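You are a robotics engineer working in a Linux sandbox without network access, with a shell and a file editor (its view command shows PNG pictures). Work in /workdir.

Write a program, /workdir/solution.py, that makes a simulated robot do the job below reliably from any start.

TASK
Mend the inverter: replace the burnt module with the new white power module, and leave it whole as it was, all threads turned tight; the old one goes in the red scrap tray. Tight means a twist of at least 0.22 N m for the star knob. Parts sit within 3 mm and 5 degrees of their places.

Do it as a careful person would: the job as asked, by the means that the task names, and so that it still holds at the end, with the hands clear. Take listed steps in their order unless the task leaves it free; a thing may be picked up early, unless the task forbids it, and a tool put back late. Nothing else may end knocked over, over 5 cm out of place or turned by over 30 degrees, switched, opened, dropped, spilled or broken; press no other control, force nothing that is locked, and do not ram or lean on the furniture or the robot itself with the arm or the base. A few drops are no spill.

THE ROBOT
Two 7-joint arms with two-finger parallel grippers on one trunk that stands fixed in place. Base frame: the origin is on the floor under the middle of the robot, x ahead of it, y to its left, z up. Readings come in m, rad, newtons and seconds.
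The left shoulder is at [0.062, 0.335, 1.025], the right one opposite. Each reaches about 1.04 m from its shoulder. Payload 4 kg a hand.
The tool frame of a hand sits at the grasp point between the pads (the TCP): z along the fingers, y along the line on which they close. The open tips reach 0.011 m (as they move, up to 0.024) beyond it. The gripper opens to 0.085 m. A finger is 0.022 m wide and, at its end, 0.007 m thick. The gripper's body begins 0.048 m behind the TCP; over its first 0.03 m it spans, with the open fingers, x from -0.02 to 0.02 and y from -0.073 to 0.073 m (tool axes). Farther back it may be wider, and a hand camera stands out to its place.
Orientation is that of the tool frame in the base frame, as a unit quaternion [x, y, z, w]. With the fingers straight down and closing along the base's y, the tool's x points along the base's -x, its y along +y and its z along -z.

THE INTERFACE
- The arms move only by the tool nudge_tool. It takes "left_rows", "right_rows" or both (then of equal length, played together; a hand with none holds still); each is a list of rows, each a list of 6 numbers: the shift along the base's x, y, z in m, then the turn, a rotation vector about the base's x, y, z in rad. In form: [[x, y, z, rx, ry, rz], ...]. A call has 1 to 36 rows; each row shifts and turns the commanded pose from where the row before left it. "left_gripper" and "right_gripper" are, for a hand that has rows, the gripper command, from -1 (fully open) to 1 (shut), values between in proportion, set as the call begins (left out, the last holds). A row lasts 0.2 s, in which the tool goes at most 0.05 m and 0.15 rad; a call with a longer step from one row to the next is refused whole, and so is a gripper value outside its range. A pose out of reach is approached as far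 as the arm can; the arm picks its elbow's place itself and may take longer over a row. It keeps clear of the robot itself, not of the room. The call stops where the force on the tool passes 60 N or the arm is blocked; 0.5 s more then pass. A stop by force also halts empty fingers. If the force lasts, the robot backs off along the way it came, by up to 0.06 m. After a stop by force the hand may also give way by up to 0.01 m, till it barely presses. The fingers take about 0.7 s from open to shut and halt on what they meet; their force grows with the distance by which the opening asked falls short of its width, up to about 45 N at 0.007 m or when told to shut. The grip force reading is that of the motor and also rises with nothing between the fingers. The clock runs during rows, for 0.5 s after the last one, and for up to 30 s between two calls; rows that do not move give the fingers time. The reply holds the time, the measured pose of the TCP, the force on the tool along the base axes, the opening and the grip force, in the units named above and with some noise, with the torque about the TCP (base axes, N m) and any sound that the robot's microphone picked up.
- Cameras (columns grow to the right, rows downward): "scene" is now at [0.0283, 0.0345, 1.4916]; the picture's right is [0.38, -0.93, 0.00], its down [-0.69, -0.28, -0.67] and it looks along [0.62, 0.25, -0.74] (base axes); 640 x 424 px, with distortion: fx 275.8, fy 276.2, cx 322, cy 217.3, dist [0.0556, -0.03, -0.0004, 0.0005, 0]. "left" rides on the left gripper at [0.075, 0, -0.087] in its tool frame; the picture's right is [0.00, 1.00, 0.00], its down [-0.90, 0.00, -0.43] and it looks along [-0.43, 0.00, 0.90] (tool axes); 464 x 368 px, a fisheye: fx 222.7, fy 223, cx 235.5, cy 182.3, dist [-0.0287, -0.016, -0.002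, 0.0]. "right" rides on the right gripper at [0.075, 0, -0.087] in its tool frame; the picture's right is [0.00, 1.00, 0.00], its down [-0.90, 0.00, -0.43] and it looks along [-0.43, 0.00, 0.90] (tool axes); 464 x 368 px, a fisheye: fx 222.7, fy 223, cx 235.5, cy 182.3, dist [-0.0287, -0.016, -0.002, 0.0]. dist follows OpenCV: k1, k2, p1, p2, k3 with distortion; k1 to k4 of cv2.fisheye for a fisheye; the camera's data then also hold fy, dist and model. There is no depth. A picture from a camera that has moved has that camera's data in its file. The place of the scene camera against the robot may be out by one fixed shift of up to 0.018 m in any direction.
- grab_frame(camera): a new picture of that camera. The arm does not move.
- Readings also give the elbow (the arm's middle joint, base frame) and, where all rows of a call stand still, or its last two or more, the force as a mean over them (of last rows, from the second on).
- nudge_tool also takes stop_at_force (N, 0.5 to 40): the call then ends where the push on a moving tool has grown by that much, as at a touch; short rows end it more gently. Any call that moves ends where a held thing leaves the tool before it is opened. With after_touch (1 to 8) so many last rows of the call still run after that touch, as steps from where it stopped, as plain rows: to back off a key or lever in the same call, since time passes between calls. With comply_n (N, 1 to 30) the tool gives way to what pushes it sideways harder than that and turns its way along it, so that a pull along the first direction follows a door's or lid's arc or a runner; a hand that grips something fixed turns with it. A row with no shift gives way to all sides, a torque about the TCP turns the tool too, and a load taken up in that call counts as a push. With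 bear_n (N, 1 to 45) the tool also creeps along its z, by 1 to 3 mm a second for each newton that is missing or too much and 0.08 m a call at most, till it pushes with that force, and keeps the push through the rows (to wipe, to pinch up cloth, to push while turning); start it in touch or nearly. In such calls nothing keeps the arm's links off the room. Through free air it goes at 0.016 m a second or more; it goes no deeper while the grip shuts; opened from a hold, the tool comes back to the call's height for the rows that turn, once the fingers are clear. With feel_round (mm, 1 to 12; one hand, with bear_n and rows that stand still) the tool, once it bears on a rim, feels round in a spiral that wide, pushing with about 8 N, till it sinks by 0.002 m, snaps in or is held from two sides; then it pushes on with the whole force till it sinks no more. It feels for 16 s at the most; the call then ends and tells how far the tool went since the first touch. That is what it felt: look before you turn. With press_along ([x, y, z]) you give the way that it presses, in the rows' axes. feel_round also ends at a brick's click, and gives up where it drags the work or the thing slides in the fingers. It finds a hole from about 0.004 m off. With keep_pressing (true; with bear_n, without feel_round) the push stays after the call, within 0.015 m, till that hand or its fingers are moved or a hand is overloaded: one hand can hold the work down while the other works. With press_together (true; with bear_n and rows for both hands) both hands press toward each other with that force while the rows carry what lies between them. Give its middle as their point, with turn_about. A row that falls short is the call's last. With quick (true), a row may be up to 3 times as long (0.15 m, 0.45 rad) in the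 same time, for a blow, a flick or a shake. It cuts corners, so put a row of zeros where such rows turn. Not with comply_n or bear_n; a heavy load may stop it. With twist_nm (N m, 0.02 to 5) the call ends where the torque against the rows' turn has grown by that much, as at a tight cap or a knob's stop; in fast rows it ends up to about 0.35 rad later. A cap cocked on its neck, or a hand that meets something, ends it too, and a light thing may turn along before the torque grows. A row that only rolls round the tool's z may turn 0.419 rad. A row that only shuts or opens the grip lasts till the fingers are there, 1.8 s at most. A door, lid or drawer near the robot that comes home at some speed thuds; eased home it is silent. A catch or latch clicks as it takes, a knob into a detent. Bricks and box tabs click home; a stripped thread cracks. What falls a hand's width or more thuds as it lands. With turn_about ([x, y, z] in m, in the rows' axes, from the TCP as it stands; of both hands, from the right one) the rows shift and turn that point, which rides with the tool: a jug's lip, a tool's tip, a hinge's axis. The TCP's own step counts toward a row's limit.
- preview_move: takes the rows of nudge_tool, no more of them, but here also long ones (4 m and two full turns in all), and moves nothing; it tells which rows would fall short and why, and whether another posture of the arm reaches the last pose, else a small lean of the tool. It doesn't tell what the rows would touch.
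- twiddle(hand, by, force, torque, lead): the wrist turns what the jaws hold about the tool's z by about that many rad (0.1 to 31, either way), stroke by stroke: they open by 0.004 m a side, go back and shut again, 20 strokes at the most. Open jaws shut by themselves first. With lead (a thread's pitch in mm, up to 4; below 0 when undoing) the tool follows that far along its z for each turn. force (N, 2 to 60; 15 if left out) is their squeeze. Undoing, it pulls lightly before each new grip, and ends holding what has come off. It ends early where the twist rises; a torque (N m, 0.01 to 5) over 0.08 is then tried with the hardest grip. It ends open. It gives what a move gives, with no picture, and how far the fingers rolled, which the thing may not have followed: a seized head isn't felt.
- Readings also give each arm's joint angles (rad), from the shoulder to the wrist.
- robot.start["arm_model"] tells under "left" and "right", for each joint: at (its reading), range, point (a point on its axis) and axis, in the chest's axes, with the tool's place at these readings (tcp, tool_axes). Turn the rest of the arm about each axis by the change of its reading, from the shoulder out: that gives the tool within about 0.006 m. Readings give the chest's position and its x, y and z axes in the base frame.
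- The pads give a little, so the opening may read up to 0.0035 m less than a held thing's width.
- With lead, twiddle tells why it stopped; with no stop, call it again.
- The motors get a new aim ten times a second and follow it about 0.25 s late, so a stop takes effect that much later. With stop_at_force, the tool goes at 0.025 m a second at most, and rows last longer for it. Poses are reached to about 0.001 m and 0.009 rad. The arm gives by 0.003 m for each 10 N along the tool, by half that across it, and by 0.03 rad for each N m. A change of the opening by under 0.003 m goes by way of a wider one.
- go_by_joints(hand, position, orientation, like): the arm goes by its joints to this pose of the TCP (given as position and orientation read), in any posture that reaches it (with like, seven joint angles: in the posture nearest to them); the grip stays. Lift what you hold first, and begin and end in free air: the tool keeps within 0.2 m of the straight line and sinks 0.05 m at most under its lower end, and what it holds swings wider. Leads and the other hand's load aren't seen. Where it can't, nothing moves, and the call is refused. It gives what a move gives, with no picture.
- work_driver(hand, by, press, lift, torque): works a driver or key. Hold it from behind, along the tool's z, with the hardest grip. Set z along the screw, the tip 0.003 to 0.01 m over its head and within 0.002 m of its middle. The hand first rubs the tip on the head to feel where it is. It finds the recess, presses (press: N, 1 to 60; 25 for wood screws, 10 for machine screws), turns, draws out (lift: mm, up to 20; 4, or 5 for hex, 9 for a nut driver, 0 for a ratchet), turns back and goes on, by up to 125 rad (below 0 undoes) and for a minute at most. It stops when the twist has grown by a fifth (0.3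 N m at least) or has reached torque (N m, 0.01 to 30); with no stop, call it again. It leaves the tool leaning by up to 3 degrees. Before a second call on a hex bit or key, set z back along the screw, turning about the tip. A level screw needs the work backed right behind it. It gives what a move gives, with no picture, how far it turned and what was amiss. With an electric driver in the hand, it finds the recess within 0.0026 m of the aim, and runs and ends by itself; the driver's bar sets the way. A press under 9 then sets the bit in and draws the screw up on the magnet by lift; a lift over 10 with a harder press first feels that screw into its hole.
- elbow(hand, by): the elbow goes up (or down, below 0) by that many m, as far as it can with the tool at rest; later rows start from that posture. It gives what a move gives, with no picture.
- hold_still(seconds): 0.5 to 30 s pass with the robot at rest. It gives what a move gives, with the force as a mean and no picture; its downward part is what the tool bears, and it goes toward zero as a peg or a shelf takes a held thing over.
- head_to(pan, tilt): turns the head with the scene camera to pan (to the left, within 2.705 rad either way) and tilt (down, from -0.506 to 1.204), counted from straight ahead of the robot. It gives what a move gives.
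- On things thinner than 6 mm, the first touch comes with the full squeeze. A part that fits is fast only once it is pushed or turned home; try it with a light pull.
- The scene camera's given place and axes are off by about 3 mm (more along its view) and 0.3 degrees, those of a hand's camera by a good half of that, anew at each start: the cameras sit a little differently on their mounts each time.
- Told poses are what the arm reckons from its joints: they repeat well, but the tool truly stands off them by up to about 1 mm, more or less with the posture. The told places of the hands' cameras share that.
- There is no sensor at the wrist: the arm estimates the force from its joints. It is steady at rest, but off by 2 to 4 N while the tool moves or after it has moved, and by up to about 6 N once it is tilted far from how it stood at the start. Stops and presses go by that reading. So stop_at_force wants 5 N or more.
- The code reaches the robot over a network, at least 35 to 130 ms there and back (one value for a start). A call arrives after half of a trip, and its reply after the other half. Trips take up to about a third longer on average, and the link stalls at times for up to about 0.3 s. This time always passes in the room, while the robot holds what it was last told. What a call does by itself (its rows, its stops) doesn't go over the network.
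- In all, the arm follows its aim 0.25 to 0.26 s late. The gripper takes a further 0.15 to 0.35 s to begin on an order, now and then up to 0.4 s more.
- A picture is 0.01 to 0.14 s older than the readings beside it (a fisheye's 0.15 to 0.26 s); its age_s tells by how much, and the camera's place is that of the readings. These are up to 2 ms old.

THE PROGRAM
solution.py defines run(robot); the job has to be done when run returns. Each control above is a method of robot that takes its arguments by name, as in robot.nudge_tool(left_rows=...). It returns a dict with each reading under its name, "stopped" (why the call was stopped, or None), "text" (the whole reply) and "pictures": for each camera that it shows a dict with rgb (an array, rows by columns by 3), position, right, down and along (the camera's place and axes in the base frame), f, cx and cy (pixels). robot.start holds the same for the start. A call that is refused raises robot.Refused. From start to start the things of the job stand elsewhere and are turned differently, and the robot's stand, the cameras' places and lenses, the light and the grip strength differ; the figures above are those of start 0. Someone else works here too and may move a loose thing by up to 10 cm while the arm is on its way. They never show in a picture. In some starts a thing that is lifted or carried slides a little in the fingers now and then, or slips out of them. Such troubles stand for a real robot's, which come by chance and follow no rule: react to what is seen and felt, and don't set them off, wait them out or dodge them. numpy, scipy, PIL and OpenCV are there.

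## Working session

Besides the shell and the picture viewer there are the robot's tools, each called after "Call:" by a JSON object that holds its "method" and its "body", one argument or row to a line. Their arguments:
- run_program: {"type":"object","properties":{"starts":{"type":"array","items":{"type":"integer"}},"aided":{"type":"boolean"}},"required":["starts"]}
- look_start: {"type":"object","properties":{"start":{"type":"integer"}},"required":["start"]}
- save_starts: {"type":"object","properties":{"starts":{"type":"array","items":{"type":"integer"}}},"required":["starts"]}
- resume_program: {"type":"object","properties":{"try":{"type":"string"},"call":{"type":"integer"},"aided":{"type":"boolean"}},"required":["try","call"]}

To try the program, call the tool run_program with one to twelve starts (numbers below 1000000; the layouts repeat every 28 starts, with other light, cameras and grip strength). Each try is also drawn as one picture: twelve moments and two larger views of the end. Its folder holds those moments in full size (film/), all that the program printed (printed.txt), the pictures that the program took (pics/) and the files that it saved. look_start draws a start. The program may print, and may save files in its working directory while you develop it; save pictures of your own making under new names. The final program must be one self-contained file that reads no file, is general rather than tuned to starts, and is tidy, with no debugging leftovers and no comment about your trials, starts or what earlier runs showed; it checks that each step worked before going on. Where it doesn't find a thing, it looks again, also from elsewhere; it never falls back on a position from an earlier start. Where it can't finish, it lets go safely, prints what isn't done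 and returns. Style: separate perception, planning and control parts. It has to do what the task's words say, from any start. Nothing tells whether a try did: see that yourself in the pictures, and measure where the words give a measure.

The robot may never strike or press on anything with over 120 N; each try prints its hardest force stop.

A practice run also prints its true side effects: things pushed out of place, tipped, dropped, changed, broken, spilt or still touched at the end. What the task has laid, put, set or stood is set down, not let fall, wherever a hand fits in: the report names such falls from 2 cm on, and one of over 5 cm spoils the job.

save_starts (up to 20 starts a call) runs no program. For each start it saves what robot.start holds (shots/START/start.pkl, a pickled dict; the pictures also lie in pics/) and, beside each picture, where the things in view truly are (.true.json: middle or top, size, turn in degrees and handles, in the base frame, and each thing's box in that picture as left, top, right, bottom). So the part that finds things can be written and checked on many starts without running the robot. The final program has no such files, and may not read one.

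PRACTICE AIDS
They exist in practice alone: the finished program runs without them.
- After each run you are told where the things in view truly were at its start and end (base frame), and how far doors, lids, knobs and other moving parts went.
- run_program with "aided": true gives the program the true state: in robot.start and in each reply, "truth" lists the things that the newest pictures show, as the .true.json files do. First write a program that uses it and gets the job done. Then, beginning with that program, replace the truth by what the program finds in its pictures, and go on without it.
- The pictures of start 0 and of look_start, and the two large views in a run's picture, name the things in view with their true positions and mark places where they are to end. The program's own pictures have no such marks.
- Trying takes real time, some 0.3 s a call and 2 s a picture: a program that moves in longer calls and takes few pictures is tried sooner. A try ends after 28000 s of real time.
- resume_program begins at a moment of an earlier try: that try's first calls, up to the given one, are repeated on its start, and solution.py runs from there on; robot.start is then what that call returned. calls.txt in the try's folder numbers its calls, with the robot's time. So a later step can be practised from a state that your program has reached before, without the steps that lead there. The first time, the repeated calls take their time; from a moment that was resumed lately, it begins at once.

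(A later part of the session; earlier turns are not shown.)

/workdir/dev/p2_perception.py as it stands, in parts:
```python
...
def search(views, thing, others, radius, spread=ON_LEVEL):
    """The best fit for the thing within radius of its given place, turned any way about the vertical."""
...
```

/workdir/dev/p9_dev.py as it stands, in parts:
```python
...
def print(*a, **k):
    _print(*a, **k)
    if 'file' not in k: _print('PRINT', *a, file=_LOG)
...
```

```bash
cd /workdir; cat dev/p5_job.py
```

```text
# ======================================================================================
# The job
# ======================================================================================

GUARD_NAME, KNOB_NAME, BAR_NAME, TRAY_NAME = "guard", "knob", "clamp bar", "scrap tray"
NEW_NAME, BURNT_NAME, SOUND_NAME = "new module", "burnt module", "sound module"

GUARD_PLACE = pose(PLATE * Z)      # places on the heat sink
BAR_PLACE = pose((PLATE + 0.022) * Z)
KNOB_PLACE = pose(KNOB_SEAT * Z)
SEAT_PLACES = [pose((x, 0, PLATE), np.pi / 2 * Z) for x in SEATS]

SURE = 0.6                         # the least score of a fit that is acted on
LIKELY = 0.43                      # the same for a fallen part, which is fitted in three close views
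TIGHT = 0.48                       # N m: well over the 0.22 asked for, far below what the thread bears
ATTEMPTS = 5


def nearest_turn(frame, thing):
    """Of the poses that look like this one, the one turned most like the thing's last pose."""
    turn = yaw_of(thing.frame) - yaw_of(frame)
    return frame @ pose(turn=(turn - wrapped(turn, thing.shape.period)) * Z)


class Repair:
    def __init__(self, robot):
        self.robot = robot
        self.arm = Arm(robot)
        self.scene = None
        self.in_work = None        # the name of the part that the present step handles
        self.load = None           # the held part, with its pose in the tool frame
        self.grip = None
        self.seat = None           # the place of the burnt module on the heat sink

    # ---- moving and looking ----

    def move_to(self, goal, replan=True):
        """Go up, across and down to the goal. If the wrist runs out of range, plan anew from there."""
        points = hand_and_wrist(self.arm.opening).points
        if self.load:
            load = self.load.points
            points = np.vstack([points, load, load + 0.25 * self.load.shape.size[2] * Z])     # it may slide
        posture = self.arm.posture
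        goal = posture.within_reach(goal)
        crossing = plan_crossing(self.scene, posture, self.arm.aim, goal, points)
        try:
            self.arm.travel(crossing, **({"stop_at_force": 20} if lean_of(goal) > 0.3 else {}))
        except FellShort:
            if not replan:
                raise
            return self.move_to(goal, replan=False)
        if distance(crossing[-1], goal) > 0.001:
            self.arm.descend(goal)

    def carried(self):
        return [self.load.at(self.arm.tool @ self.load.frame)] if self.load else []

    def look_from(self, tool):
        self.move_to(tool)
        return self.arm.look()

    def look_round(self, centre, height, offset=0.0):
        """Views of a spot from three sides."""
        arm, views = self.arm, []
        for yaw in arm.posture.bearing(centre) + np.array([-0.35, -2.45, -4.5])[::1 if arm.joints[6] < -0.7 else -1]:
            tool = fingers_down([*centre[:2], self.scene.level + height], yaw) @ pose(offset * X)
            views.append(self.look_from(Room(self.scene).viewpoint(tool, arm.opening, arm.posture)))
            self.scene.map_bench(views[-1], self.carried())
        return views

    def find_inverter(self):
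        """The guard's pose, roughly, with the hand brought over it."""
        for pan in (None, 0.4, 0.9, -0.1):
            if pan is not None:
                self.robot.head_to(pan=pan, tilt=0.85)
            view = View(self.robot.grab_frame(camera="scene")["pictures"]["scene"])
            fits = []
            for level in np.arange(0.68, 0.91, 0.05):
                ahead = view.eye + view.axes[2] * (level - view.eye[2]) / view.axes[2, 2]
                fits.append(search([view], Thing(GUARD_NAME, GUARD, pose(ahead)), (), 0.4, UPRIGHT))
            for fit in sorted(fits, key=lambda fit: -fit.score)[:2]:
                position = fit.frame[:3, 3]
                above = fingers_down([*(position[:2] - 0.1 * unit(position[:2])), max(position[2] + 0.2, 1.02)], -1.57)
                self.arm.take_posture(self.arm.posture.within_reach(above))
                view = self.arm.look()
                fit = search([view], Thing(GUARD_NAME, GUARD, fit.frame), (), 0.15, UPRIGHT)
                if fit.score > 0.75:
                    self.arm.bench_tone = bench_tone_around(view, Scene(fit.frame @ inverse(GUARD_PLACE)).sink)
                    return fit.frame
        raise Failure("the inverter was not found")

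    def survey(self):
        """Measure the inverter from all round, which also calibrates the camera, and map the bench."""
        stow_right_arm(self.robot)
        self.arm.open_to(0.085)
        guard = Thing(GUARD_NAME, GUARD, self.find_inverter())
        for _ in range(ATTEMPTS):
            self.scene = Scene(guard.frame @ inverse(GUARD_PLACE))
            self.scene.put(guard, mounted=True)
            views = [self.look_from(fingers_down(apply(guard.frame, height * Z), yaw))
                     for height, yaw in ((0.18, -0.1), (0.18, -3.1), (0.18, -1.57), (0.11, -1.57))]
            guard = guard.at(search(views[2:], guard, (), 0.15, UPRIGHT).frame)
            self.arm.camera_error, fit = calibrate(views, guard)
            if fit.score > 0.85:
                break
        else:
            raise Failure("the inverter could not be measured")
        self.scene = scene = Scene(fit.frame @ inverse(GUARD_PLACE))
        parts = [(GUARD_NAME, GUARD, GUARD_PLACE), (KNOB_NAME, KNOB, KNOB_PLACE), (BAR_NAME, BAR, BAR_PLACE),
                 *[(f"module {index}", WHITE_MODULE, place) for index, place in enumerate(SEAT_PLACES)]]
        for name, shape, place in parts:
            scene.put(Thing(name, shape, scene.sink.frame @ place), mounted=True)
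        for view in views:
            scene.map_bench(view)
        for name, shape in ((TRAY_NAME, TRAY), (NEW_NAME, WHITE_MODULE)):
            thing = Thing(name, shape, scene.sink.frame)
            fit = search(views[:3], thing, scene.others(), 0.4)
            if fit.score > SURE:
                scene.put(thing.at(fit.frame))
            else:
                self.hunt(thing)

    def obstacles(self, name):
        """The things that may hide this one, wherever it may be."""
        riders = self.scene.mounted if name == SINK_NAME else ()
        return self.scene.others(name, *riders) + self.carried()

    def hunt(self, thing):
        """Look for a thing that has fallen or been moved: round its last place, and then elsewhere."""
        scene = self.scene
        for centre in [thing.middle, *[scene.sink.middle + shift for shift in (-0.12 * X, -0.2 * Y, 0.2 * Y)]]:
            views = self.look_round(centre, 0.21)
            guess = thing.at(pose([*centre[:2], scene.level], yaw_of(thing.frame) * Z))
            if thing.shape in GRIPS:
                if any(map(self.inspect, distinct(fallen_poses(views, guess, scene, 0.3, False), 0.04)[:3])):
                    return
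            elif (fit := search(views, guess, self.obstacles(thing.name), 0.3)).score > SURE:
                return scene.put(thing.at(nearest_turn(fit.frame, thing)))
        raise Failure(f"the {thing.name} was not found")

    def inspect(self, part):
        """Measure from close by how a part lies, which may be any way round. Tells whether it is about there."""
        scene = self.scene
        scene.put(part)
        views = self.look_round(part.middle, max(0.13, part.points[:, 2].max() - scene.level + 0.06), 0.04)
        fit = fit_fallen(views, part, scene)
        *aside, height = apply(inverse(scene.sink.frame), fit.frame[:3, 3])
        if part.shape is KNOB and tilt_of(fit.frame) < 0.25 and np.hypot(*aside) < 0.005:
            self.note_knob(min(height, THREAD_START), yaw_of(fit.frame))
        else:
            scene.put(part.at(fit.frame))
        return fit.score > LIKELY

    def measure(self, view, thing):
        """The thing as the view shows it, at or near its last place, or None."""
        fit = fit_pose([view], thing, self.scene.others(thing.name) + self.carried())
        if fit.confirmed - fit.refuted < 0.7 or fit.visible < 0.3:
            fit = max(fit, search([view], thing, self.obstacles(thing.name), 0.15), key=lambda fit: fit.score)
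            if fit.score < SURE:
                return None
        return thing.at(nearest_turn(fit.frame, thing))

    def locate(self, name, viewpoint):
        """Measure a thing from the viewpoint, a function of the thing, following it if it has been moved."""
        scene = self.scene
        for _ in range(ATTEMPTS):
            known = scene.things[name]
            view = self.look_from(viewpoint(known))
            seen = self.measure(view, known)
            if seen:
                scene.put(seen)
            else:
                self.hunt(known)
            if distance(seen.frame, known.frame) < 0.012 if seen else known.shape in GRIPS:
                scene.map_bench(view, self.carried())
                return view
        raise Failure(f"the {name} could not be measured")

    def locate_sink(self):
        """Measure the heat sink with the camera right over it; from beside it while the guard is in the hand."""
        def viewpoint(sink):
            yaw = wrapped(yaw_of(sink.frame) + np.pi / 2, np.pi) - np.pi / 2
            above = fingers_down(apply(sink.frame, 0.16 * Z), yaw)
            return above @ pose(-0.085 * Y if self.load and self.load.shape is GUARD else -0.055 * X)
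        return self.locate(SINK_NAME, viewpoint)

    def locate_part(self, name):
        scene, arm = self.scene, self.arm

        def over_its_grip(part):
            tool, _ = plan_grip(scene, part, arm.posture)
            return Room(scene).viewpoint(raised(tool, 0.055), arm.opening, arm.posture)

        if name in scene.mounted:
            view = self.locate_sink()
            part = scene.things[name]
            turns = np.arange(4) * np.pi / 12 if part.shape is KNOB else [0]
            spread = np.array([0.0003, 0.0003, 1e-6, 1e-6, 1e-6, 0.2 if part.shape is KNOB else 0.02])
            fit = max((fit_pose([view], part.at(part.frame @ pose(turn=turn * Z)), scene.others(name), spread, (3, 2))
                       for turn in turns), key=lambda fit: fit.score)
            scene.put(part.at(fit.frame), mounted=True)
            if fit.refuted > 0.6:
                self.hunt(part)
        elif tilt_of(scene.things[name].frame) < 0.1:
            self.locate(name, over_its_grip)

    # ---- handling ----

    def close_at(self, grip, tool):
        arm, self.grip = self.arm, grip
        arm.open_to(grip.opening)
        self.move_to(standoff(tool))
        if arm.lower_to(tool, 10, -tool[:3, 2]) > 0.003:
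            raise Mishap("the fingers met something on the way down")
        arm.grasp(grip.width)

    def close_on(self, name):
        """Look at the part, stand it up in a free place if need be, and take it between the fingers."""
        scene, self.in_work = self.scene, name
        for _ in range(2 * ATTEMPTS):
            self.arm.open_to(0.085)
            self.locate_part(name)
            part = scene.things[name]
            tool, free = plan_grip(scene, part, self.arm.posture)
            if free or name in scene.mounted:
                self.close_at(GRIPS[part.shape], tool)
                return part
            self.rearrange(part)
        raise Failure(f"the {name} could not be stood up")

    def rearrange(self, part):
        """Roll or carry a part toward standing upright in a free place; drag it if it cannot be taken."""
        scene, arm = self.scene, self.arm
        if plan := plan_regrip(scene, part, arm.posture):
            handling, place = plan
            self.close_at(handling.grip, part.frame @ handling.held)
            self.lift(part)
            self.move_to(raised(place @ handling.held, 0.03))
            arm.set_down(place @ handling.held)
            self.let_go()
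        elif plan := plan_drag(scene, part, arm.posture):
            tool, shift = plan
            self.touch(tool)
            arm.drag(shift)
            arm.rise(0.03)
            scene.put(part.at(pose(shift) @ part.frame))
        else:
            raise Failure(f"the hand cannot get at the {part.name}")
        self.move_to(level_with(arm.aim, raised(scene.sink.frame, 0.16)))
        arm.open_to(0.085)
        part = scene.things[part.name]
        if not self.inspect(part):
            self.hunt(part)

    def lift(self, part):
        """Note how the gripped part lies in the hand, and take it up, clear of whatever it sat on."""
        start, mounted = self.arm.tool, part.name in self.scene.mounted
        self.load = part.at(inverse(start) @ part.frame)
        if self.grip is GRIPS[part.shape]:
            self.load.frame[1, 3] = 0
        self.scene.remove(part.name)
        if not self.arm.rise(0.02, stop_at_force=20):
            self.arm.lower_to(start)
            self.let_go(mounted)
            raise Mishap("it is stuck")

    def pick(self, name):
        part = self.close_on(name)
        fit = fit_pose([self.arm.look()], part, self.scene.others(name), IN_PLACE, (4, 2))
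        self.lift(part.at(fit.frame) if fit.confirmed > 0.5 else part)

    def allow_for_slide(self, view):
        """See how far the held part has slid down between the fingers, and reckon with that from now on."""
        expected = self.carried()[0]
        fit = slide_of(view, expected)
        slide = expected.frame[2, 3] - fit.frame[2, 3]
        if fit.confirmed < 0.5 or slide < 0.0015:
            return 0.0
        self.load = self.load.at(inverse(view.tool) @ fit.frame)
        return slide

    def release(self):
        self.arm.open_to(self.grip.opening)
        self.arm.back_off()

    def let_go(self, mounted=False):
        part, self.load = self.carried()[0], None
        self.scene.put(part, mounted)
        self.release()

    def lower_load(self, tool, margin):
        """Lower the held part until it rests. Tells whether it does so less than the margin above its goal."""
        short = self.arm.set_down(tool)
        if short > margin:
            short -= self.allow_for_slide(self.arm.look())
        return -0.0085 < short < margin

    def release_pose(self, places):
        """The best of these places for the held part, and the tool's pose for it."""
        place = plan_release(self.scene, places, self.load, self.grip.opening, self.arm.posture)
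        return place, place @ inverse(self.load.frame)

    def put_down(self, places):
        """Set the held part down at one of the places. Tells whether it came to rest at the right height."""
        place, tool = self.release_pose(places)
        self.move_to(raised(tool, 0.03))
        if not self.lower_load(tool, 0.0085):
            self.arm.rise(0.02)
            return False
        part = self.carried()[0]
        self.let_go()
        self.scene.put(part.at(place))
        return True

    def park(self):
        scene = self.scene
        for _, place in parking_places(Room(scene), self.carried()[0], self.arm.posture):
            if self.put_down(like_turns(place, self.load.shape.period) if tilt_of(place) < 0.1 else [place]):
                return
        raise Failure(f"there is no room on the bench for the {self.load.name}")

    def fit_in(self, place, depth):
        """Bring the held part to its place on the heat sink and down the last depth. Tells whether it went home."""
        arm = self.arm
        self.locate_sink()
        place, tool = self.release_pose(like_turns(self.scene.sink.frame @ place, self.load.shape.period))
        self.move_to(raised(tool, depth + 0.028))
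        arm.descend(raised(tool, depth + 0.018))
        if self.lower_load(tool, depth / 2):
            return True
        arm.feel_for_hole()
        return abs(self.carried()[0].frame[2, 3] - place[2, 3]) < depth / 2

    def install(self, name, place, depth, push=None):
        """Take the part up, put it in its place on the heat sink, and push it home."""
        self.pick(name)
        if not self.fit_in(place, depth):
            self.arm.rise(depth + 0.01)
            raise Mishap("it did not go home")
        if push:
            self.arm.lower_to(raised(self.arm.aim, -0.012), push)
        part = self.carried()[0]
        self.let_go()
        self.scene.put(part.at(nearest_turn(self.scene.sink.frame @ place, part)), mounted=True)

    def knob_height(self):
        return self.scene.things[KNOB_NAME].frame[2, 3] - self.scene.level

    def note_knob(self, height, yaw=None):
        """Note that the knob is on the stud with its foot at this height; without a yaw, square to the fingers."""
        yaw = yaw_of(self.arm.tool) + np.pi if yaw is None else yaw
        knob = Thing(KNOB_NAME, KNOB, pose(apply(self.scene.sink.frame, max(height, KNOB_SEAT) * Z), yaw * Z))
        self.scene.put(knob, mounted=True)
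        return knob

    def spin_knob(self, angle):
        """Run the knob along its thread for a spell, then bring the fingers level with it. Tells the turns made."""
        arm = self.arm
        turns = arm.spin(angle) / (2 * np.pi)
        knob = self.note_knob(min(self.knob_height() - turns * PITCH, THREAD_START))
        if "nothing" in arm.stopped:
            raise Mishap("the fingers lost the knob")
        if not arm.stopped:
            arm.travel([self.grip.tool(knob.frame)])
        return turns

    def unscrew(self):
        """Turn the gripped knob off its thread, and take it up."""
        arm = self.arm
        if self.knob_height() > THREAD_START - 0.002:
            arm.wrench(-1.2, TIGHT)            # from the very start of its thread it does not turn back
        else:
            arm.wrench(0.5, 1.0)
        for _ in range(8):
            self.spin_knob(-31)
            if arm.stopped:
                break
        if "come off" not in arm.stopped:
            raise Mishap("the knob does not come off its thread")
        arm.grasp(self.grip.width)
        self.lift(self.note_knob(STUD_TOP))

    def check_by_eye(self, name, place):
        """Make sure by a look that the part sits in its place on the heat sink."""
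        scene = self.scene
        self.arm.open_to(0.085)
        view = self.locate_sink()
        part = scene.things[name]
        part = part.at(nearest_turn(scene.sink.frame @ place, part))
        fit = fit_pose([view], part, scene.others(name), reaches=(5, 3, 2))
        off = step_between(part.frame, fit.frame)
        if fit.refuted > 0.3 or np.linalg.norm(off[:3]) > 0.0025 or abs(off[5]) > 0.075:
            scene.put(part.at(fit.frame))
            raise Mishap(f"the {name} does not sit in its place")

    def touch(self, tool):
        """Bring the shut fingers down on what should meet them at this pose. Tells the height at which it does."""
        self.arm.open_to(0)
        self.move_to(raised(tool, 0.02))
        return self.arm.set_down(tool) + tool[2, 3]

    def feel_top(self, name):
        part = self.scene.things[name]
        top = apply(part.frame, (part.shape.size[2] + tip_reach(0)) * Z)
        height = self.touch(min((fingers_down(top, yaw_of(part.frame) + turn) for turn in (-np.pi / 2, np.pi / 2)),
                                key=self.arm.posture.awkwardness))
        self.arm.rise(0.025)
        return height

    def free_hand(self):
        """Set down what is held, or note about where it has fallen, and take the hand clear."""
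        arm = self.arm
        if self.load and arm.held_width:
            arm.rise(0.02)
            return self.park()
        if self.load:
            lost, self.load = self.carried()[0], None
            self.scene.put(lost.at(level_with(lost.frame, self.scene.sink.frame)))
        if arm.opening > 0.005:
            arm.open_to(min(arm.opening + 0.014, 0.085))
        arm.back_off()

    def recover(self):
        """After a mishap: get the hand empty, and see where the part in work has got to."""
        for _ in range(ATTEMPTS):
            try:
                self.free_hand()
                if self.in_work and self.in_work not in self.scene.mounted:
                    self.move_to(level_with(self.arm.aim, raised(self.scene.sink.frame, 0.21)))
                    self.arm.open_to(0.085)
                    self.hunt(self.scene.things[self.in_work])
                return
            except (Mishap, self.robot.Refused) as mishap:
                print(f"  while recovering: {mishap}")
        raise Failure("the hand could not be freed")

    # ---- the steps ----

    def take_off_guard(self):
        self.pick(GUARD_NAME)
        self.park()

    def take_off_knob(self):
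        knob = self.close_on(KNOB_NAME)
        if KNOB_NAME in self.scene.mounted:
            self.unscrew()
        else:
            self.lift(knob)
        self.park()

    def take_off_bar(self):
        self.pick(BAR_NAME)
        self.park()

    def find_burnt_module(self):
        scene = self.scene
        self.arm.open_to(0.085)
        view = self.locate_sink()
        shades = [darkness(view, scene.things[f"module {index}"]) for index in range(len(SEATS))]
        if np.ptp(shades) < 0.25:
            raise Mishap("neither module looks burnt")
        self.seat = SEAT_PLACES[np.argmax(shades)]
        for index, (name, shape) in zip(np.argsort(shades), ((SOUND_NAME, WHITE_MODULE), (BURNT_NAME, BURNT_MODULE))):
            scene.remove(f"module {index}")
            scene.put(Thing(name, shape, scene.sink.frame @ SEAT_PLACES[index]), mounted=True)

    def scrap_burnt_module(self):
        scene = self.scene

        def places_in(tray):
            return like_turns(raised(tray.frame, 0.004), np.pi / 2)

        self.pick(BURNT_NAME)
        self.locate(TRAY_NAME, lambda tray: raised(self.release_pose(places_in(tray))[1] @ pose(-0.05 * X), 0.08))
        if not self.put_down(places_in(scene.things[TRAY_NAME])):
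            raise Mishap("it did not reach the floor of the tray")
        self.arm.open_to(0.085)
        viewpoint = raised(self.arm.aim @ pose(-0.05 * X), 0.05)
        view = self.locate(TRAY_NAME, lambda tray: viewpoint)
        module, tray = scene.things[BURNT_NAME], scene.things[TRAY_NAME]
        if darkness(view, module) < 0.4 or tray.floor_gap(module.points).max() > 0:
            raise Mishap("it does not lie in the tray")

    def fit_new_module(self):
        self.install(NEW_NAME, self.seat, 0.024)
        if abs(self.feel_top(NEW_NAME) - self.feel_top(SOUND_NAME)) > 0.0015:
            self.scene.mounted.remove(NEW_NAME)
            raise Mishap("it is not level with the other module")

    def fit_bar(self):
        self.install(BAR_NAME, BAR_PLACE, STUD_TOP - BAR_PLACE[2, 3])
        self.check_by_eye(BAR_NAME, BAR_PLACE)

    def fit_knob(self):
        arm = self.arm
        if KNOB_NAME in self.scene.mounted:
            self.take_off_knob()
        self.pick(KNOB_NAME)
        engaged = self.fit_in(pose(THREAD_START * Z), STUD_TOP - THREAD_START)
        self.load = None
        self.note_knob(THREAD_START)
        if not engaged:
            self.unscrew()
            raise Mishap("it did not find the thread")
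        turns = 0
        for _ in range(7):
            turns += self.spin_knob(12)
            if arm.stopped:
                break
        if turns < 4.5 or "twist" not in arm.stopped:
            raise Mishap("it did not run down its thread")
        self.release()

    def tighten_knob(self):
        """Turn the knob until it holds the full torque without giving way."""
        arm = self.arm
        self.close_on(KNOB_NAME)
        for _ in range(3):
            before = arm.tool
            if arm.wrench(-0.6, TIGHT) and abs(step_between(before, arm.tool)[5]) < 0.06:
                break
        else:
            raise Mishap("it is not tight yet")
        self.release()
        try:
            self.check_by_eye(BAR_NAME, BAR_PLACE)
        except Mishap:
            for step in (self.take_off_knob, self.fit_bar, self.fit_knob):
                self.do(step)
            raise

    def fit_guard(self):
        snaps = self.arm.snaps
        self.install(GUARD_NAME, GUARD_PLACE, 0.01, push=20)
        if self.arm.snaps == snaps:
            raise Mishap("it did not snap in")
        self.check_by_eye(GUARD_NAME, GUARD_PLACE)

    def do(self, step):
        self.in_work = None
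        for _ in range(ATTEMPTS):
            try:
                return step()
            except (Mishap, self.robot.Refused) as mishap:
                print(f"{step.__name__.replace('_', ' ')}: {mishap}; trying again")
                self.recover()
        raise Failure("it went wrong too often")

    def withdraw(self):
        """Set down what is held, and take the hand up and back from the work."""
        arm = self.arm
        try:
            if self.load and arm.held_width:
                self.park()
        except (Mishap, Failure, self.robot.Refused):
            if arm.held_width:
                arm.lower_to(level_with(arm.aim, self.scene.sink.frame))
        self.load = None
        arm.open_to(min(arm.opening + 0.014, 0.085))
        arm.rise(0.03)
        if self.scene:
            self.move_to(level_with(pose(-0.1 * X) @ arm.aim, raised(self.scene.sink.frame, 0.25)))


def run(robot):
    repair = Repair(robot)
    steps = [repair.survey, repair.take_off_guard, repair.take_off_knob, repair.take_off_bar,
             repair.find_burnt_module, repair.scrap_burnt_module, repair.fit_new_module, repair.fit_bar,
             repair.fit_knob, repair.tighten_knob, repair.fit_guard]
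    try:
        while steps:
            repair.do(steps[0])
            steps.pop(0)
        print("The inverter is mended, and the burnt module lies in the scrap tray.")
    except Exception as failure:               # whatever went wrong, the hand still has to let go safely
        print(f"Stopped: {failure}. Not done:", ", ".join(step.__name__.replace("_", " ") for step in steps))
    try:
        repair.withdraw()
    except (Mishap, robot.Refused) as mishap:
        print(f"The hand is not clear of the work: {mishap}")
```

```bash
cd /workdir; grep -v PIC runs/028_start65/log.txt | cut -c1-260 | awk '/== fit_bar/{f=1} f{print; n++} n>75{exit}'
```

```text
(no output)
```

```bash
cd /workdir; cat dev/p4_control.py; cat dev/p9_dev.py
```

```text
# ======================================================================================
# Control: checked moves of the left arm
# ======================================================================================

class Mishap(Exception):
    """A step went wrong, but may be tried again."""


class Slipped(Mishap):
    """The held part has left the fingers."""


class FellShort(Mishap):
    """The arm did not get to its goal, though nothing was in its way."""


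class Failure(Exception):
    """The job cannot go on."""


class Arm:
    TOUCH = 7.0                    # N: the push that counts as a touch
    ELBOW_UP = [0.2, 0.8, 0.4, 1.1, -0.3, 1.3, -1.4]

    def __init__(self, robot):
        self.robot = robot
        self.shoulder = np.array(robot.start["arm_model"]["left"]["point"][1]) + robot.start["chest position"]
        self.held_width = None
        self.snaps = 0             # how many have been heard
        self.camera_error = np.zeros(6)
        self.bench_tone = None     # as the hand's camera sees it
        self.read(robot.start)

    def read(self, reply, aim=None):
        """Take in a reply. Without an aim, or after a stop, later moves start from the measured pose."""
        self.tool = pose(reply["left_position"], Rotation.from_quat(reply["left_orientation"]).as_rotvec())
        self.opening = reply["left_gripper_width"]
        self.joints = np.array(reply["left_joint angles"])
        self.stopped = reply["stopped"] or ""
        self.snaps += "snap" in reply["text"]
        self.aim = self.tool if aim is None or self.stopped else aim
        if self.held_width and (self.opening < self.held_width - 0.006 or "left the tool" in self.stopped):
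            self.held_width = None
            raise Slipped("it slipped out of the fingers")

    @property
    def posture(self):
        return Posture(self.tool, self.joints[6], self.shoulder)

    def follow(self, path, **options):
        """Go through the poses. Tells whether that ran to its end."""
        for first in range(0, len(path), 36):
            poses = path[first:first + 36]
            rows = [step_between(a, b).tolist() for a, b in zip([self.aim, *poses], poses)]
            reply = self.robot.nudge_tool(left_rows=rows, **options)
            self.read(reply, None if "bear_n" in options else poses[-1])
            if self.stopped:
                return False
        return True

    def travel(self, path, **options):
        """Follow a path through free air. What is off at its end is made good in the next move."""
        if not self.follow([*path, path[-1]], **options):
            raise Mishap("the arm met something on its way")
        off = step_between(self.tool, path[-1])
        if np.linalg.norm(off[:3]) > 0.012 or np.linalg.norm(off[3:]) > 0.06:
            self.aim = self.tool
            raise FellShort("the arm did not get to its goal")
        self.aim = stepped(self.aim, -0.5 * off)

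    def descend(self, goal):
        """Come down to the goal through what should be free air."""
        self.travel(straight_path(level_with(goal, self.aim), goal, 0.005), stop_at_force=15)

    def rise(self, height, **options):
        return self.follow(straight_path(self.aim, raised(self.aim, height), 0.005), **options)

    def back_off(self):
        self.follow(straight_path(self.aim, standoff(self.aim), 0.005))

    def lower_to(self, goal, force=TOUCH, up=Z):
        """Go straight down to the goal or to a firm touch. Tells how far above the goal the tool ends."""
        def height(frame):
            return step_between(goal, frame)[:3] @ up

        for _ in range(3):
            before = height(self.tool)
            arrived = self.follow(straight_path(pose(height(self.aim) * up) @ goal, goal, 0.004), stop_at_force=force)
            if "row's line" in self.stopped:
                self.aim = pose(height(self.tool) * up) @ goal
            if arrived or before - height(self.tool) < 0.001:
                break
        return height(self.tool)

    def set_down(self, goal):
        """Lower the held part until it rests. Tells how far above the goal the tool then is."""
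        return self.lower_to(raised(goal, -0.012)) - 0.012

    def feel_for_hole(self):
        self.follow([self.aim] * 3, bear_n=8, feel_round=4)

    def drag(self, shift):
        """Slide what lies under the fingertips along with them."""
        self.follow(straight_path(self.aim, pose(shift) @ self.aim, 0.003), bear_n=5, press_along=[0, 0, -1])

    def open_to(self, width):
        self.held_width = None
        self.follow([self.aim], left_gripper=float(np.clip(1 - 2 * width / 0.085, -1, 1)))
        if abs(self.opening - width) > 0.003 and not self.stopped:
            self.follow([self.aim] * 5)
        if self.stopped or self.opening < width - 0.003:
            raise Mishap("the fingers did not open")

    def grasp(self, width):
        self.follow([self.aim], left_gripper=1)
        if not -0.004 < self.opening - width < 0.005:
            raise Mishap("the fingers did not close on it")
        self.held_width = self.opening

    def look(self):
        picture = self.robot.grab_frame(camera="left")["pictures"]["left"]
        return View(picture, self.tool, self.opening, self.bench_tone).remount(self.camera_error)

    def take_posture(self, goal):
        """Go to the goal by the joints, with the elbow up and the wrist well inside its range."""
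        self.read(self.robot.go_by_joints(hand="left", position=goal[:3, 3].tolist(), like=self.ELBOW_UP,
                                          orientation=Rotation.from_matrix(goal[:3, :3]).as_quat().tolist()))

    def wrench(self, angle, torque):
        """Turn the held knob slowly, pressing the heat sink to the bench. Tells whether the torque was met."""
        step = np.r_[0, 0, 0, angle / 30 * Z]
        path = [stepped(self.aim, count * step) for count in range(1, 31)]
        return not self.follow(path, bear_n=15, twist_nm=torque) and "torque" in self.stopped

    def spin(self, angle):
        """Run the knob along its thread, down for an angle above 0. Tells how far the fingers rolled."""
        self.held_width = None
        reply = self.robot.twiddle(hand="left", by=angle, lead=np.sign(angle) * 1000 * PITCH, force=15, torque=0.25)
        self.read(reply)
        return reply["fingers rolled"]


def stow_right_arm(robot):
    """Take the idle arm out of the way, in front of its own shoulder."""
    shoulder = np.array(robot.start["arm_model"]["right"]["point"][1]) + robot.start["chest position"]
    shift = shoulder + [0.27, 0.03, 0.055] - robot.start["right_position"]
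    count = int(np.linalg.norm(shift) / 0.04) + 1
    robot.nudge_tool(right_rows=[[*(shift / count).tolist(), 0, 0, 0]] * count)


# ---- DEV ONLY ----
import pickle as _pk, traceback as _tb
np.set_printoptions(precision=4, suppress=True, linewidth=200)
_LOG = open('log.txt', 'w', buffering=1)
def _log(*a): print(*a, file=_LOG)
_print = print
def print(*a, **k):
    _print(*a, **k)
    if 'file' not in k: _print('PRINT', *a, file=_LOG)
def _fs(F): return f'{np.round(F[:3,3]*1e3,1)} yaw {np.degrees(yaw_of(F)):.1f} tilt {np.degrees(min(tilt_of(F),np.pi-tilt_of(F))):.1f}'
class _Rob:
    def __init__(s, r): s.r = r; s.start = r.start; s.Refused = r.Refused; s.n = 0; s.last = {}; s.state = r.start; s.job = None
    def __getattr__(s, name):
        f = getattr(s.r, name)
        def g(**k):
            s.n += 1
            try: d = f(**k)
            except s.r.Refused as e: _log(s.n, name, 'REFUSED', e); raise
            if name == 'grab_frame':
                s.last = d
                j = s.job
                _pk.dump({**d, 'state': {a: b for a, b in s.state.items() if a.startswith('left_')}, 'mount': j.arm.camera_error,
                          'things': {n: t.frame for n, t in j.scene.things.items()} if j.scene else {}, 'load': j.load and (j.load.name, j.load.frame)}, open(f'p{s.n:03d}.pkl', 'wb'))
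                _log(s.n, 'PIC', '; '.join(f"{t['name'].split()[0]} {t['centre'][:2]} {t['foot_top_z'][0]} y{t['yaw']} t{t['tilt']}" for t in d.get('truth', []) if 'centre' in t and 'yaw' in t and t['name'].split()[-1] not in ('caddy', 'leaflet', 'cloth', 'mat', 'bin')))
                return d
            s.state = d
            if name == 'twiddle' and 'fingers rolled' not in d: _log('KEYS', list(d))
            T = pose(d['left_position'], Rotation.from_quat(d['left_orientation']).as_rotvec())
            kk = {a: (f'{len(b)}x sum {np.round(np.sum(b,0)[:3]*1e3,1)} {np.degrees(np.sum(b,0)[5]):.1f}' if a.endswith('rows') else np.round(b, 2) if not isinstance(b, str) else b) for a, b in k.items()}
            extra = [l for l in d['text'].split('\n') if l and not l.startswith(('left_', 'right_', 'chest', 'head', 't:', 'left joints', 'right joints', 'done', 'stopped in'))]
            _log(s.n, f"t{d['t']:.0f}", name, ' '.join(f'{a}={b}' for a, b in kk.items()), '->', _fs(T @ pose(turn=np.pi*Y)), 'w', d['left_gripper_width'], 'F', d['left_wrist_force'], 'Tz', d['left_ft_torque'][2], 'j7', d['left_joint angles'][6], (d['stopped'] or '').replace('the force on the tool changed by as much as was asked; the commanded pose now lies on the row\'s line, as far along as the tool got','TOUCH').replace(' (left hand)',''), extra or '')
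            return d
        return g
def _wrap(name):
    f = globals()[name]
    def g(views, thing, *a, **k):
        _depth.append(1)
        try: r = f(views, thing, *a, **k)
        finally: _depth.pop()
        q = r[1] if name == 'calibrate' else r
        if not _depth: _log('     ', name, thing.name, _fs(q.frame), 'moved', np.round(step_between(thing.frame, q.frame)*1e3, 1), f'roll {np.degrees(tilt_of(q.frame)):.0f} vis {q.visible:.2f} conf {q.confirmed:.2f} ref {q.refuted:.2f}', r[0] if name == 'calibrate' else '')
        return r
    globals()[name] = g
_depth = []
for _n in ('fit_pose', 'search', 'calibrate', 'slide_of', 'fit_fallen'): _wrap(_n)
def _wrapm(cls, name, show=False):
    f = getattr(cls, name)
    def g(s, *a, **k):
        if not show: _log('==', name, *[x.__name__ if callable(x) else x for x in a if isinstance(x, str) or callable(x)])
        r = f(s, *a, **k)
        if show: _log('     ', name, '=', r, _fs(s.load.frame) if getattr(s, 'load', None) else '')
        return r
    setattr(cls, name, g)
for _n in ('do', 'close_on', 'park', 'fit_in', 'check_by_eye', 'recover', 'hunt', 'withdraw', 'inspect', 'rearrange'): _wrapm(Repair, _n)
_wrapm(Repair, 'allow_for_slide', True); _wrapm(Arm, 'set_down', True); _wrapm(Repair, 'feel_top', True)
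def _wrapp(name):
    f = globals()[name]
    def g(scene, part, posture):
        r = f(scene, part, posture)
        if name == 'plan_regrip' and r: h, pl = r; _log('      PLAN', part.name, _fs(part.frame), f'roll {np.degrees(tilt_of(part.frame)):.0f} w{h.grip.width*1e3:.0f} lean {np.degrees(lean_of(part.frame @ h.held)):.0f}>{np.degrees(lean_of(pl @ h.held)):.0f} to roll {np.degrees(tilt_of(pl)):.0f}', np.round(pl[:2, 3]*1e3))
        else: _log('      PLAN', name, part.name, r and r[1])
        return r
    globals()[name] = g
_wrapp('plan_regrip'); _wrapp('plan_drag')
_init = Repair.__init__
def _i(s, robot): _init(s, robot); robot.job = s
Repair.__init__ = _i
_do0 = Repair.do
def _do1(s, step):
    try: return _do0(s, step)
    except Failure: raise
    except Exception: _log(_tb.format_exc()); raise
Repair.do = _do1
_run = run
def run(robot):
    try: _run(_Rob(robot))
    except Exception as e: _log(_tb.format_exc()); _print('CRASH', repr(e))
```

```bash
cd /workdir; grep -v PIC runs/028_start65/log.txt | cut -c1-300 | grep -n "== do" ; grep -v PIC runs/028_start65/log.txt | cut -c1-330 | awk '/== do fit_knob/{f=1} f{print; n++} n>45{exit}'
```

```text
1:== do survey
21:== do take_off_guard
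42:== do take_off_knob
72:== do take_off_bar
93:== do find_burnt_module
97:== do scrap_burnt_module
122:== do fit_new_module
162:== do fit_bar
191:== do fit_knob
== do fit_knob
== close_on knob
149 t468 nudge_tool left_rows=1x sum [0. 0. 0.] 0.0 left_gripper=-1.0 -> [664.9 379.6 899.2] yaw -89.7 tilt 0.2 w 0.0852 F [-0.6, 1.1, -1.9] Tz 0.05 j7 -1.318  
150 t471 nudge_tool left_rows=10x sum [  9.7 220.1   0. ] -21.5 -> [674.3 600.4 899. ] yaw -111.2 tilt 0.1 w 0.0852 F [0.3, 1.4, -0.9] Tz -0.03 j7 -0.693  
151 t475 nudge_tool left_rows=17x sum [  0.2  -0.3 -75.3] -0.0 stop_at_force=15 -> [674.5 599.4 824.1] yaw -111.1 tilt 0.3 w 0.0852 F [2.0, -0.1, 0.6] Tz 0.06 j7 -0.677  
      fit_pose knob [675.  599.4 739.2] yaw -52.8 tilt 0.1 moved [  0.3  -0.5   0.   -0.    0.  -26.6] roll 0 vis 1.00 conf 1.00 ref 0.00 
153 t477 nudge_tool left_rows=1x sum [0. 0. 0.] 0.0 left_gripper=-0.27 -> [674.6 599.4 824.2] yaw -111.1 tilt 0.2 w 0.0541 F [1.1, -0.8, 0.1] Tz 0.07 j7 -0.677  
154 t478 nudge_tool left_rows=3x sum [ 0.3 -0.3  0. ] -1.6 -> [674.6 599.2 824. ] yaw -112.7 tilt 0.3 w 0.0541 F [-0.1, 0.4, 0.5] Tz -0.01 j7 -0.649  
155 t480 nudge_tool left_rows=6x sum [  0.1   0.1 -20.2] -0.1 stop_at_force=15 -> [674.8 599.2 803.9] yaw -112.6 tilt 0.3 w 0.0541 F [0.5, 0.7, -1.0] Tz -0.02 j7 -0.646  
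156 t482 nudge_tool left_rows=9x sum [  0.1   0.1 -35.1] -0.1 stop_at_force=10 -> [674.6 599.1 768.3] yaw -113.1 tilt 0.1 w 0.0541 F [0.2, 1.9, 1.2] Tz 0.0 j7 -0.637  
157 t484 nudge_tool left_rows=1x sum [0. 0. 0.] 0.0 left_gripper=1 -> [675.  599.5 768.7] yaw -113.1 tilt 0.4 w 0.032 F [-0.2, 1.6, -1.4] Tz -0.06 j7 -0.635  
      fit_pose knob [674.9 598.7 739.2] yaw -53.1 tilt 0.1 moved [-0.  -0.7  0.  -0.  -0.  -5.4] roll 0 vis 0.55 conf 0.53 ref 0.08 
159 t485 nudge_tool left_rows=5x sum [ 0.  0. 20.] 0.0 stop_at_force=20 -> [674.9 599.5 788.9] yaw -113.1 tilt 0.4 w 0.032 F [-0.1, -0.4, -1.8] Tz -0.1 j7 -0.639  
== fit_in
160 t489 nudge_tool left_rows=15x sum [ -10.4 -219.6  110.4] 22.9 -> [664.9 379.8 899.2] yaw -90.2 tilt 0.3 w 0.032 F [1.7, 1.0, -1.2] Tz -0.02 j7 -1.318  
      fit_pose heat sink [664.2 436.  739.2] yaw 90.1 tilt 0.0 moved [-0.3  1.2 -0.   0.  -0.   0.1] roll 0 vis 1.00 conf 1.00 ref 0.00 
162 t491 nudge_tool left_rows=4x sum [-0.5 57.   0. ] 0.1 -> [663.6 436.9 898.7] yaw -90.2 tilt 0.5 w 0.032 F [0.8, 0.3, -1.2] Tz -0.02 j7 -1.229  
163 t493 nudge_tool left_rows=5x sum [  0.3  -0.  -15.3] 0.1 stop_at_force=15 -> [665.  436.9 883.6] yaw -90.2 tilt 0.5 w 0.032 F [0.0, -0.4, -0.1] Tz 0.06 j7 -1.225  
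164 t494 nudge_tool left_rows=3x sum [ -0.4  -0.  -10. ] 0.1 stop_at_force=15 -> [664.  437.1 873.6] yaw -89.7 tilt 0.2 w 0.032 F [0.4, 0.9, 0.2] Tz 0.13 j7 -1.23  
165 t496 nudge_tool left_rows=9x sum [  0.1  -0.1 -34.5] -0.1 stop_at_force=7.0 -> [664.2 437.4 851.5] yaw -89.7 tilt 0.2 w 0.032 F [-0.2, 1.1, 0.4] Tz -0.05 j7 -1.223 stopped in row 9: TOUCH 
166 t497 nudge_tool left_rows=4x sum [  0.    0.  -12.3] 0.0 stop_at_force=7.0 -> [664.6 437.5 851.5] yaw -89.7 tilt 0.2 w 0.032 F [-0.6, 1.6, 1.4] Tz -0.1 j7 -1.223 stopped in row 3: TOUCH 
      set_down = 0.0003209457277311249 
167 t522 twiddle hand=left by=12 lead=1.25 force=15 torque=0.25 -> [664.1 438.5 850.5] yaw -169.7 tilt 0.5 w 0.0 F [-0.2, -1.3, 0.2] Tz 0.0 j7 0.012 the grip shut on nothing ['heard: thud', 'fingers rolled: 4.538', 'strokes: 2', 'stopped: the grip shut on nothing']
PRINT fit knob: the fingers lost the knob; trying again
== recover
168 t524 nudge_tool left_rows=8x sum [ 0.2 -0.2 35.3] 0.0 -> [663.4 438.  885.6] yaw -169.7 tilt 0.4 w 0.0 F [0.0, 1.1, -2.4] Tz -0.11 j7 0.012  
== close_on knob
169 t526 nudge_tool left_rows=1x sum [0. 0. 0.] 0.0 left_gripper=-1.0 -> [663.5 438.  885.4] yaw -169.7 tilt 0.5 w 0.0848 F [-0.1, 1.1, -2.6] Tz -0.09 j7 0.012  
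170 t529 nudge_tool left_rows=13x sum [ -0.1 -57.3  13.4] 79.7 -> [663.7 380.9 898.5] yaw -89.8 tilt 0.2 w 0.0848 F [0.7, 1.1, -0.5] Tz -0.12 j7 -1.319  
      fit_pose heat sink [663.7 435.1 739.2] yaw 90.1 tilt 0.0 moved [-0.5 -1.  -0.  -0.  -0.   0.6] roll 0 vis 1.00 conf 1.00 ref 0.00 
      fit_pose knob [663.7 435.1 820.8] yaw -159.5 tilt 0.0 moved [ -0.    0.   -0.   -0.    0.  177.8] roll 0 vis 1.00 conf 0.10 ref 0.82 
      fit_pose knob [663.7 434.8 820.8] yaw -156.8 tilt 0.0 moved [  0.1  -0.2   0.    0.    0.  -37. ] roll 0 vis 1.00 conf 0.09 ref 0.83 
      fit_pose knob [663.7 435.1 820.8] yaw -137.4 tilt 0.0 moved [ 0.   0.1 -0.  -0.  -0.  39.4] roll 0 vis 1.00 conf 0.07 ref 0.86 
      fit_pose knob [663.7 435.1 820.8] yaw -118.3 tilt 0.0 moved [  0.    0.   -0.   -0.    0.  110.9] roll 0 vis 1.00 conf 0.01 ref 0.90 
== hunt
172 t533 nudge_tool left_rows=14x sum [-0.3 54.1 50.3] 79.2 -> [663.3 435.2 949. ] yaw -10.7 tilt 0.2 w 0.0848 F [-0.2, 0.2, -1.2] Tz -0.13 j7 -2.515  
174 t538 nudge_tool left_rows=18x sum [ 0.2 -0.1  0.1] -120.3 -> [663.5 435.2 949.1] yaw -131.0 tilt 0.1 w 0.0848 F [0.3, 0.4, -1.2] Tz -0.02 j7 -0.599  
176 t542 nudge_tool left_rows=17x sum [ 0.1 -0.1  0. ] -117.5 -> [663.5 434.9 949.1] yaw 111.3 tilt 0.0 w 0.0848 F [-0.9, 0.5, -0.9] Tz -0.14 j7 1.272  
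== inspect
178 t548 nudge_tool left_rows=10x sum [  61.9 -220.4    0. ] -16.3 -> [724.8 214.4 949. ] yaw 95.1 tilt 0.4 w 0.0848 F [0.5, 0.9, -1.8] Tz -0.1 j7 1.25  
179 t552 nudge_tool left_rows=17x sum [  0.3   0.1 -79.9] 0.0 stop_at_force=15 -> [725.4 215.  869. ] yaw 95.1 tilt 0.2 w 0.0848 F [-1.7, 1.5, 0.9] Tz -0.06 j7 1.22  
181 t557 nudge_tool left_rows=17x sum [30.1 61.2  0.1] 117.5 -> [755.3 276.4 869.3] yaw -147.4 tilt 0.1 w 0.0848 F [1.2, 0.2, -2.1] Tz 0.02 j7 -0.627  
183 t561 nudge_tool left_rows=18x sum [-69.2  -3.6   0. ] 120.3 -> [686.9 273.7 869.6] yaw -26.8 tilt 0.3 w 0.0848 F [-0.5, 0.8, -0.2] Tz -0.05 j7 -2.548  
      fit_fallen knob [721.8 254.4 757.7] yaw -1.5 tilt 0.0 moved [0. 0. 0. 0. 0. 0.] roll 0 vis 0.00 conf 0.00 ref 0.00 
== inspect
185 t573 nudge_tool left_rows=9x sum [-190.2  -80.1    0. ] -12.9 -> [496.1 194.  869.5] yaw -39.9 tilt 0.2 w 0.0848 F [-0.3, 0.8, -0.6] Tz -0.08 j7 -2.475  
```

```bash
cd /workdir; ls runs/028_start65 | head -30; ls runs/028_start65/film; sed -n 160,172p runs/028_start65/calls.txt | cut -c1-200
```

```text
calls.txt
film
film.png
log.txt
p003.pkl
p005.pkl
p008.pkl
p010.pkl
p012.pkl
p015.pkl
p018.pkl
p024.pkl
p034.pkl
p056.pkl
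p062.pkl
p072.pkl
p075.pkl
p081.pkl
p084.pkl
p093.pkl
p097.pkl
p103.pkl
p106.pkl
p129.pkl
p135.pkl
p138.pkl
p148.pkl
p152.pkl
p158.pkl
p161.pkl
00_0s.png
01_17s.png
02_39s.png
03_67s.png
04_87s.png
05_302s.png
06_355s.png
07_418s.png
08_491s.png
09_613s.png
10_724s.png
11_848s.png
160 489.1 s nudge_tool
161 489.2 s grab_frame
162 491.1 s nudge_tool
163 492.6 s nudge_tool
164 493.8 s nudge_tool
165 496.0 s nudge_tool
166 497.3 s nudge_tool
167 522.0 s twiddle
168 524.1 s nudge_tool
169 525.9 s nudge_tool
170 529.0 s nudge_tool
171 529.1 s grab_frame
172 533.1 s nudge_tool
```

```bash
cd /workdir; cat > /tmp/k.py <<'E'
import glob,re,sys
import numpy as np
for d in sorted(glob.glob('runs/02[0-8]_*')):
    try: L=[l for l in open(d+'/log.txt') if 'PIC' not in l]
    except: continue
    idx=[i for i,l in enumerate(L) if l.startswith('== do fit_knob')]
    if not idx: continue
    L=L[idx[0]:]
    tw=[i for i,l in enumerate(L) if 'twiddle' in l and 'by=12' in l]
    if not tw: continue
    i=tw[0]
    def pos(l):
        m=re.search(r'\[([-\d. ]+)\] yaw ([-\d.]+)',l.split('->')[-1]); return np.array(m.group(1).split(),float), float(m.group(2))
    j=max(k for k in range(i) if 'nudge_tool' in L[k])
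    s0=max(k for k in range(i) if 'fit_pose heat sink' in L[k])
    s1=[k for k in range(i,len(L)) if 'fit_pose heat sink' in L[k]]
    if not s1: continue
    p,y=pos(L[j]); a,_=pos(L[s0]); b,_=pos(L[s1[0]]); q,_=pos(L[i])
    print(d[5:], 'tool-sinkAfter',np.round((p-b)[:2],1),'sinkBefore-After',np.round((a-b)[:2],1),'z',p[2],'after tw',np.round((q-b)[:2],1),q[2], re.findall(r"strokes: \d+",L[i]))
E
python3 /tmp/k.py
```

```text
024_start40 tool-sinkAfter [-0.6 -0.2] sinkBefore-After [-1.7  2.1] z 852.7 after tw [-0.8  0.8] 851.6 ['strokes: 5']
024_start41 tool-sinkAfter [0.7 0.5] sinkBefore-After [ 0.6 -0.5] z 851.7 after tw [0.7 1.3] 850.3 ['strokes: 5']
024_start42 tool-sinkAfter [-1.1  0.6] sinkBefore-After [-0.5  0.2] z 851.0 after tw [-1.2 -0.1] 850.1 ['strokes: 5']
024_start43 tool-sinkAfter [ 0.5 -0.5] sinkBefore-After [0.4 0. ] z 852.9 after tw [-0.1 -0.1] 851.1 ['strokes: 5']
024_start45 tool-sinkAfter [ 1.4 -0.1] sinkBefore-After [ 1.  -0.3] z 850.7 after tw [ 1.3 -0.3] 848.7 ['strokes: 5']
024_start46 tool-sinkAfter [0.3 0.5] sinkBefore-After [ 0.  -0.4] z 850.1 after tw [0.1 0.2] 848.4 ['strokes: 5']
024_start47 tool-sinkAfter [-0.8 -0.2] sinkBefore-After [0.  0.4] z 851.4 after tw [-0.7 -0.4] 849.2 ['strokes: 5']
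027_start49 tool-sinkAfter [-0.7  0. ] sinkBefore-After [-0.4 -1. ] z 850.9 after tw [-0.7 -0.5] 848.5 ['strokes: 5']
027_start50 tool-sinkAfter [ 0.  -0.7] sinkBefore-After [-0.1  0.1] z 851.8 after tw [-0.4  0.5] 850.0 ['strokes: 5']
027_start51 tool-sinkAfter [-0.2 -0.3] sinkBefore-After [-0.1 -0.8] z 850.6 after tw [-0.5 -0.2] 848.3 ['strokes: 5']
027_start52 tool-sinkAfter [ 0.1 -0.2] sinkBefore-After [-0.2  0.6] z 852.1 after tw [0.2 0.7] 851.3 ['strokes: 5']
027_start54 tool-sinkAfter [-0.1  0.7] sinkBefore-After [0.2 0.3] z 851.7 after tw [0.3 1.9] 850.6 ['strokes: 5']
028_start56 tool-sinkAfter [0.2 0.4] sinkBefore-After [ 0.2 -0.1] z 851.6 after tw [-0.1  0.7] 849.7 ['strokes: 5']
028_start57 tool-sinkAfter [-0.7 -0.6] sinkBefore-After [-0.3 -0.4] z 850.5 after tw [-0.8 -0.9] 847.6 ['strokes: 5']
028_start58 tool-sinkAfter [ 0.1 -0.4] sinkBefore-After [ 0.1 -1.6] z 851.3 after tw [ 0.2 -0.3] 849.2 ['strokes: 5']
028_start59 tool-sinkAfter [ 0.4 -0.5] sinkBefore-After [ 0.4 -0.4] z 852.0 after tw [ 0.7 -0.4] 850.3 ['strokes: 5']
028_start60 tool-sinkAfter [-0.6 -0.5] sinkBefore-After [0.2 0.1] z 851.3 after tw [-0.2 -0.6] 848.8 ['strokes: 5']
028_start61 tool-sinkAfter [0.4 0.5] sinkBefore-After [-0.1  0.5] z 847.9 after tw [0.1 1.2] 846.4 ['strokes: 5']
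028_start62 tool-sinkAfter [-0.4  0.4] sinkBefore-After [-0.6  1.2] z 848.9 after tw [-0.7  1. ] 847.0 ['strokes: 5']
028_start63 tool-sinkAfter [-0.1 -0.5] sinkBefore-After [ 0.  -0.8] z 848.1 after tw [-0.1  0.4] 846.0 ['strokes: 5']
028_start64 tool-sinkAfter [ 0.2 -0.4] sinkBefore-After [-0.1 -0.3] z 851.2 after tw [0.6 1.1] 850.1 ['strokes: 5']
028_start65 tool-sinkAfter [0.9 2.4] sinkBefore-After [0.5 0.9] z 851.5 after tw [0.4 3.4] 850.5 ['strokes: 2']
028_start66 tool-sinkAfter [ 0.1 -1. ] sinkBefore-After [ 0.6 -0.9] z 850.6 after tw [ 0.4 -0.6] 848.8 ['strokes: 5']
028_start67 tool-sinkAfter [1.1 0.3] sinkBefore-After [ 0.7 -0.3] z 851.3 after tw [1.2 1.3] 849.0 ['strokes: 5']
```

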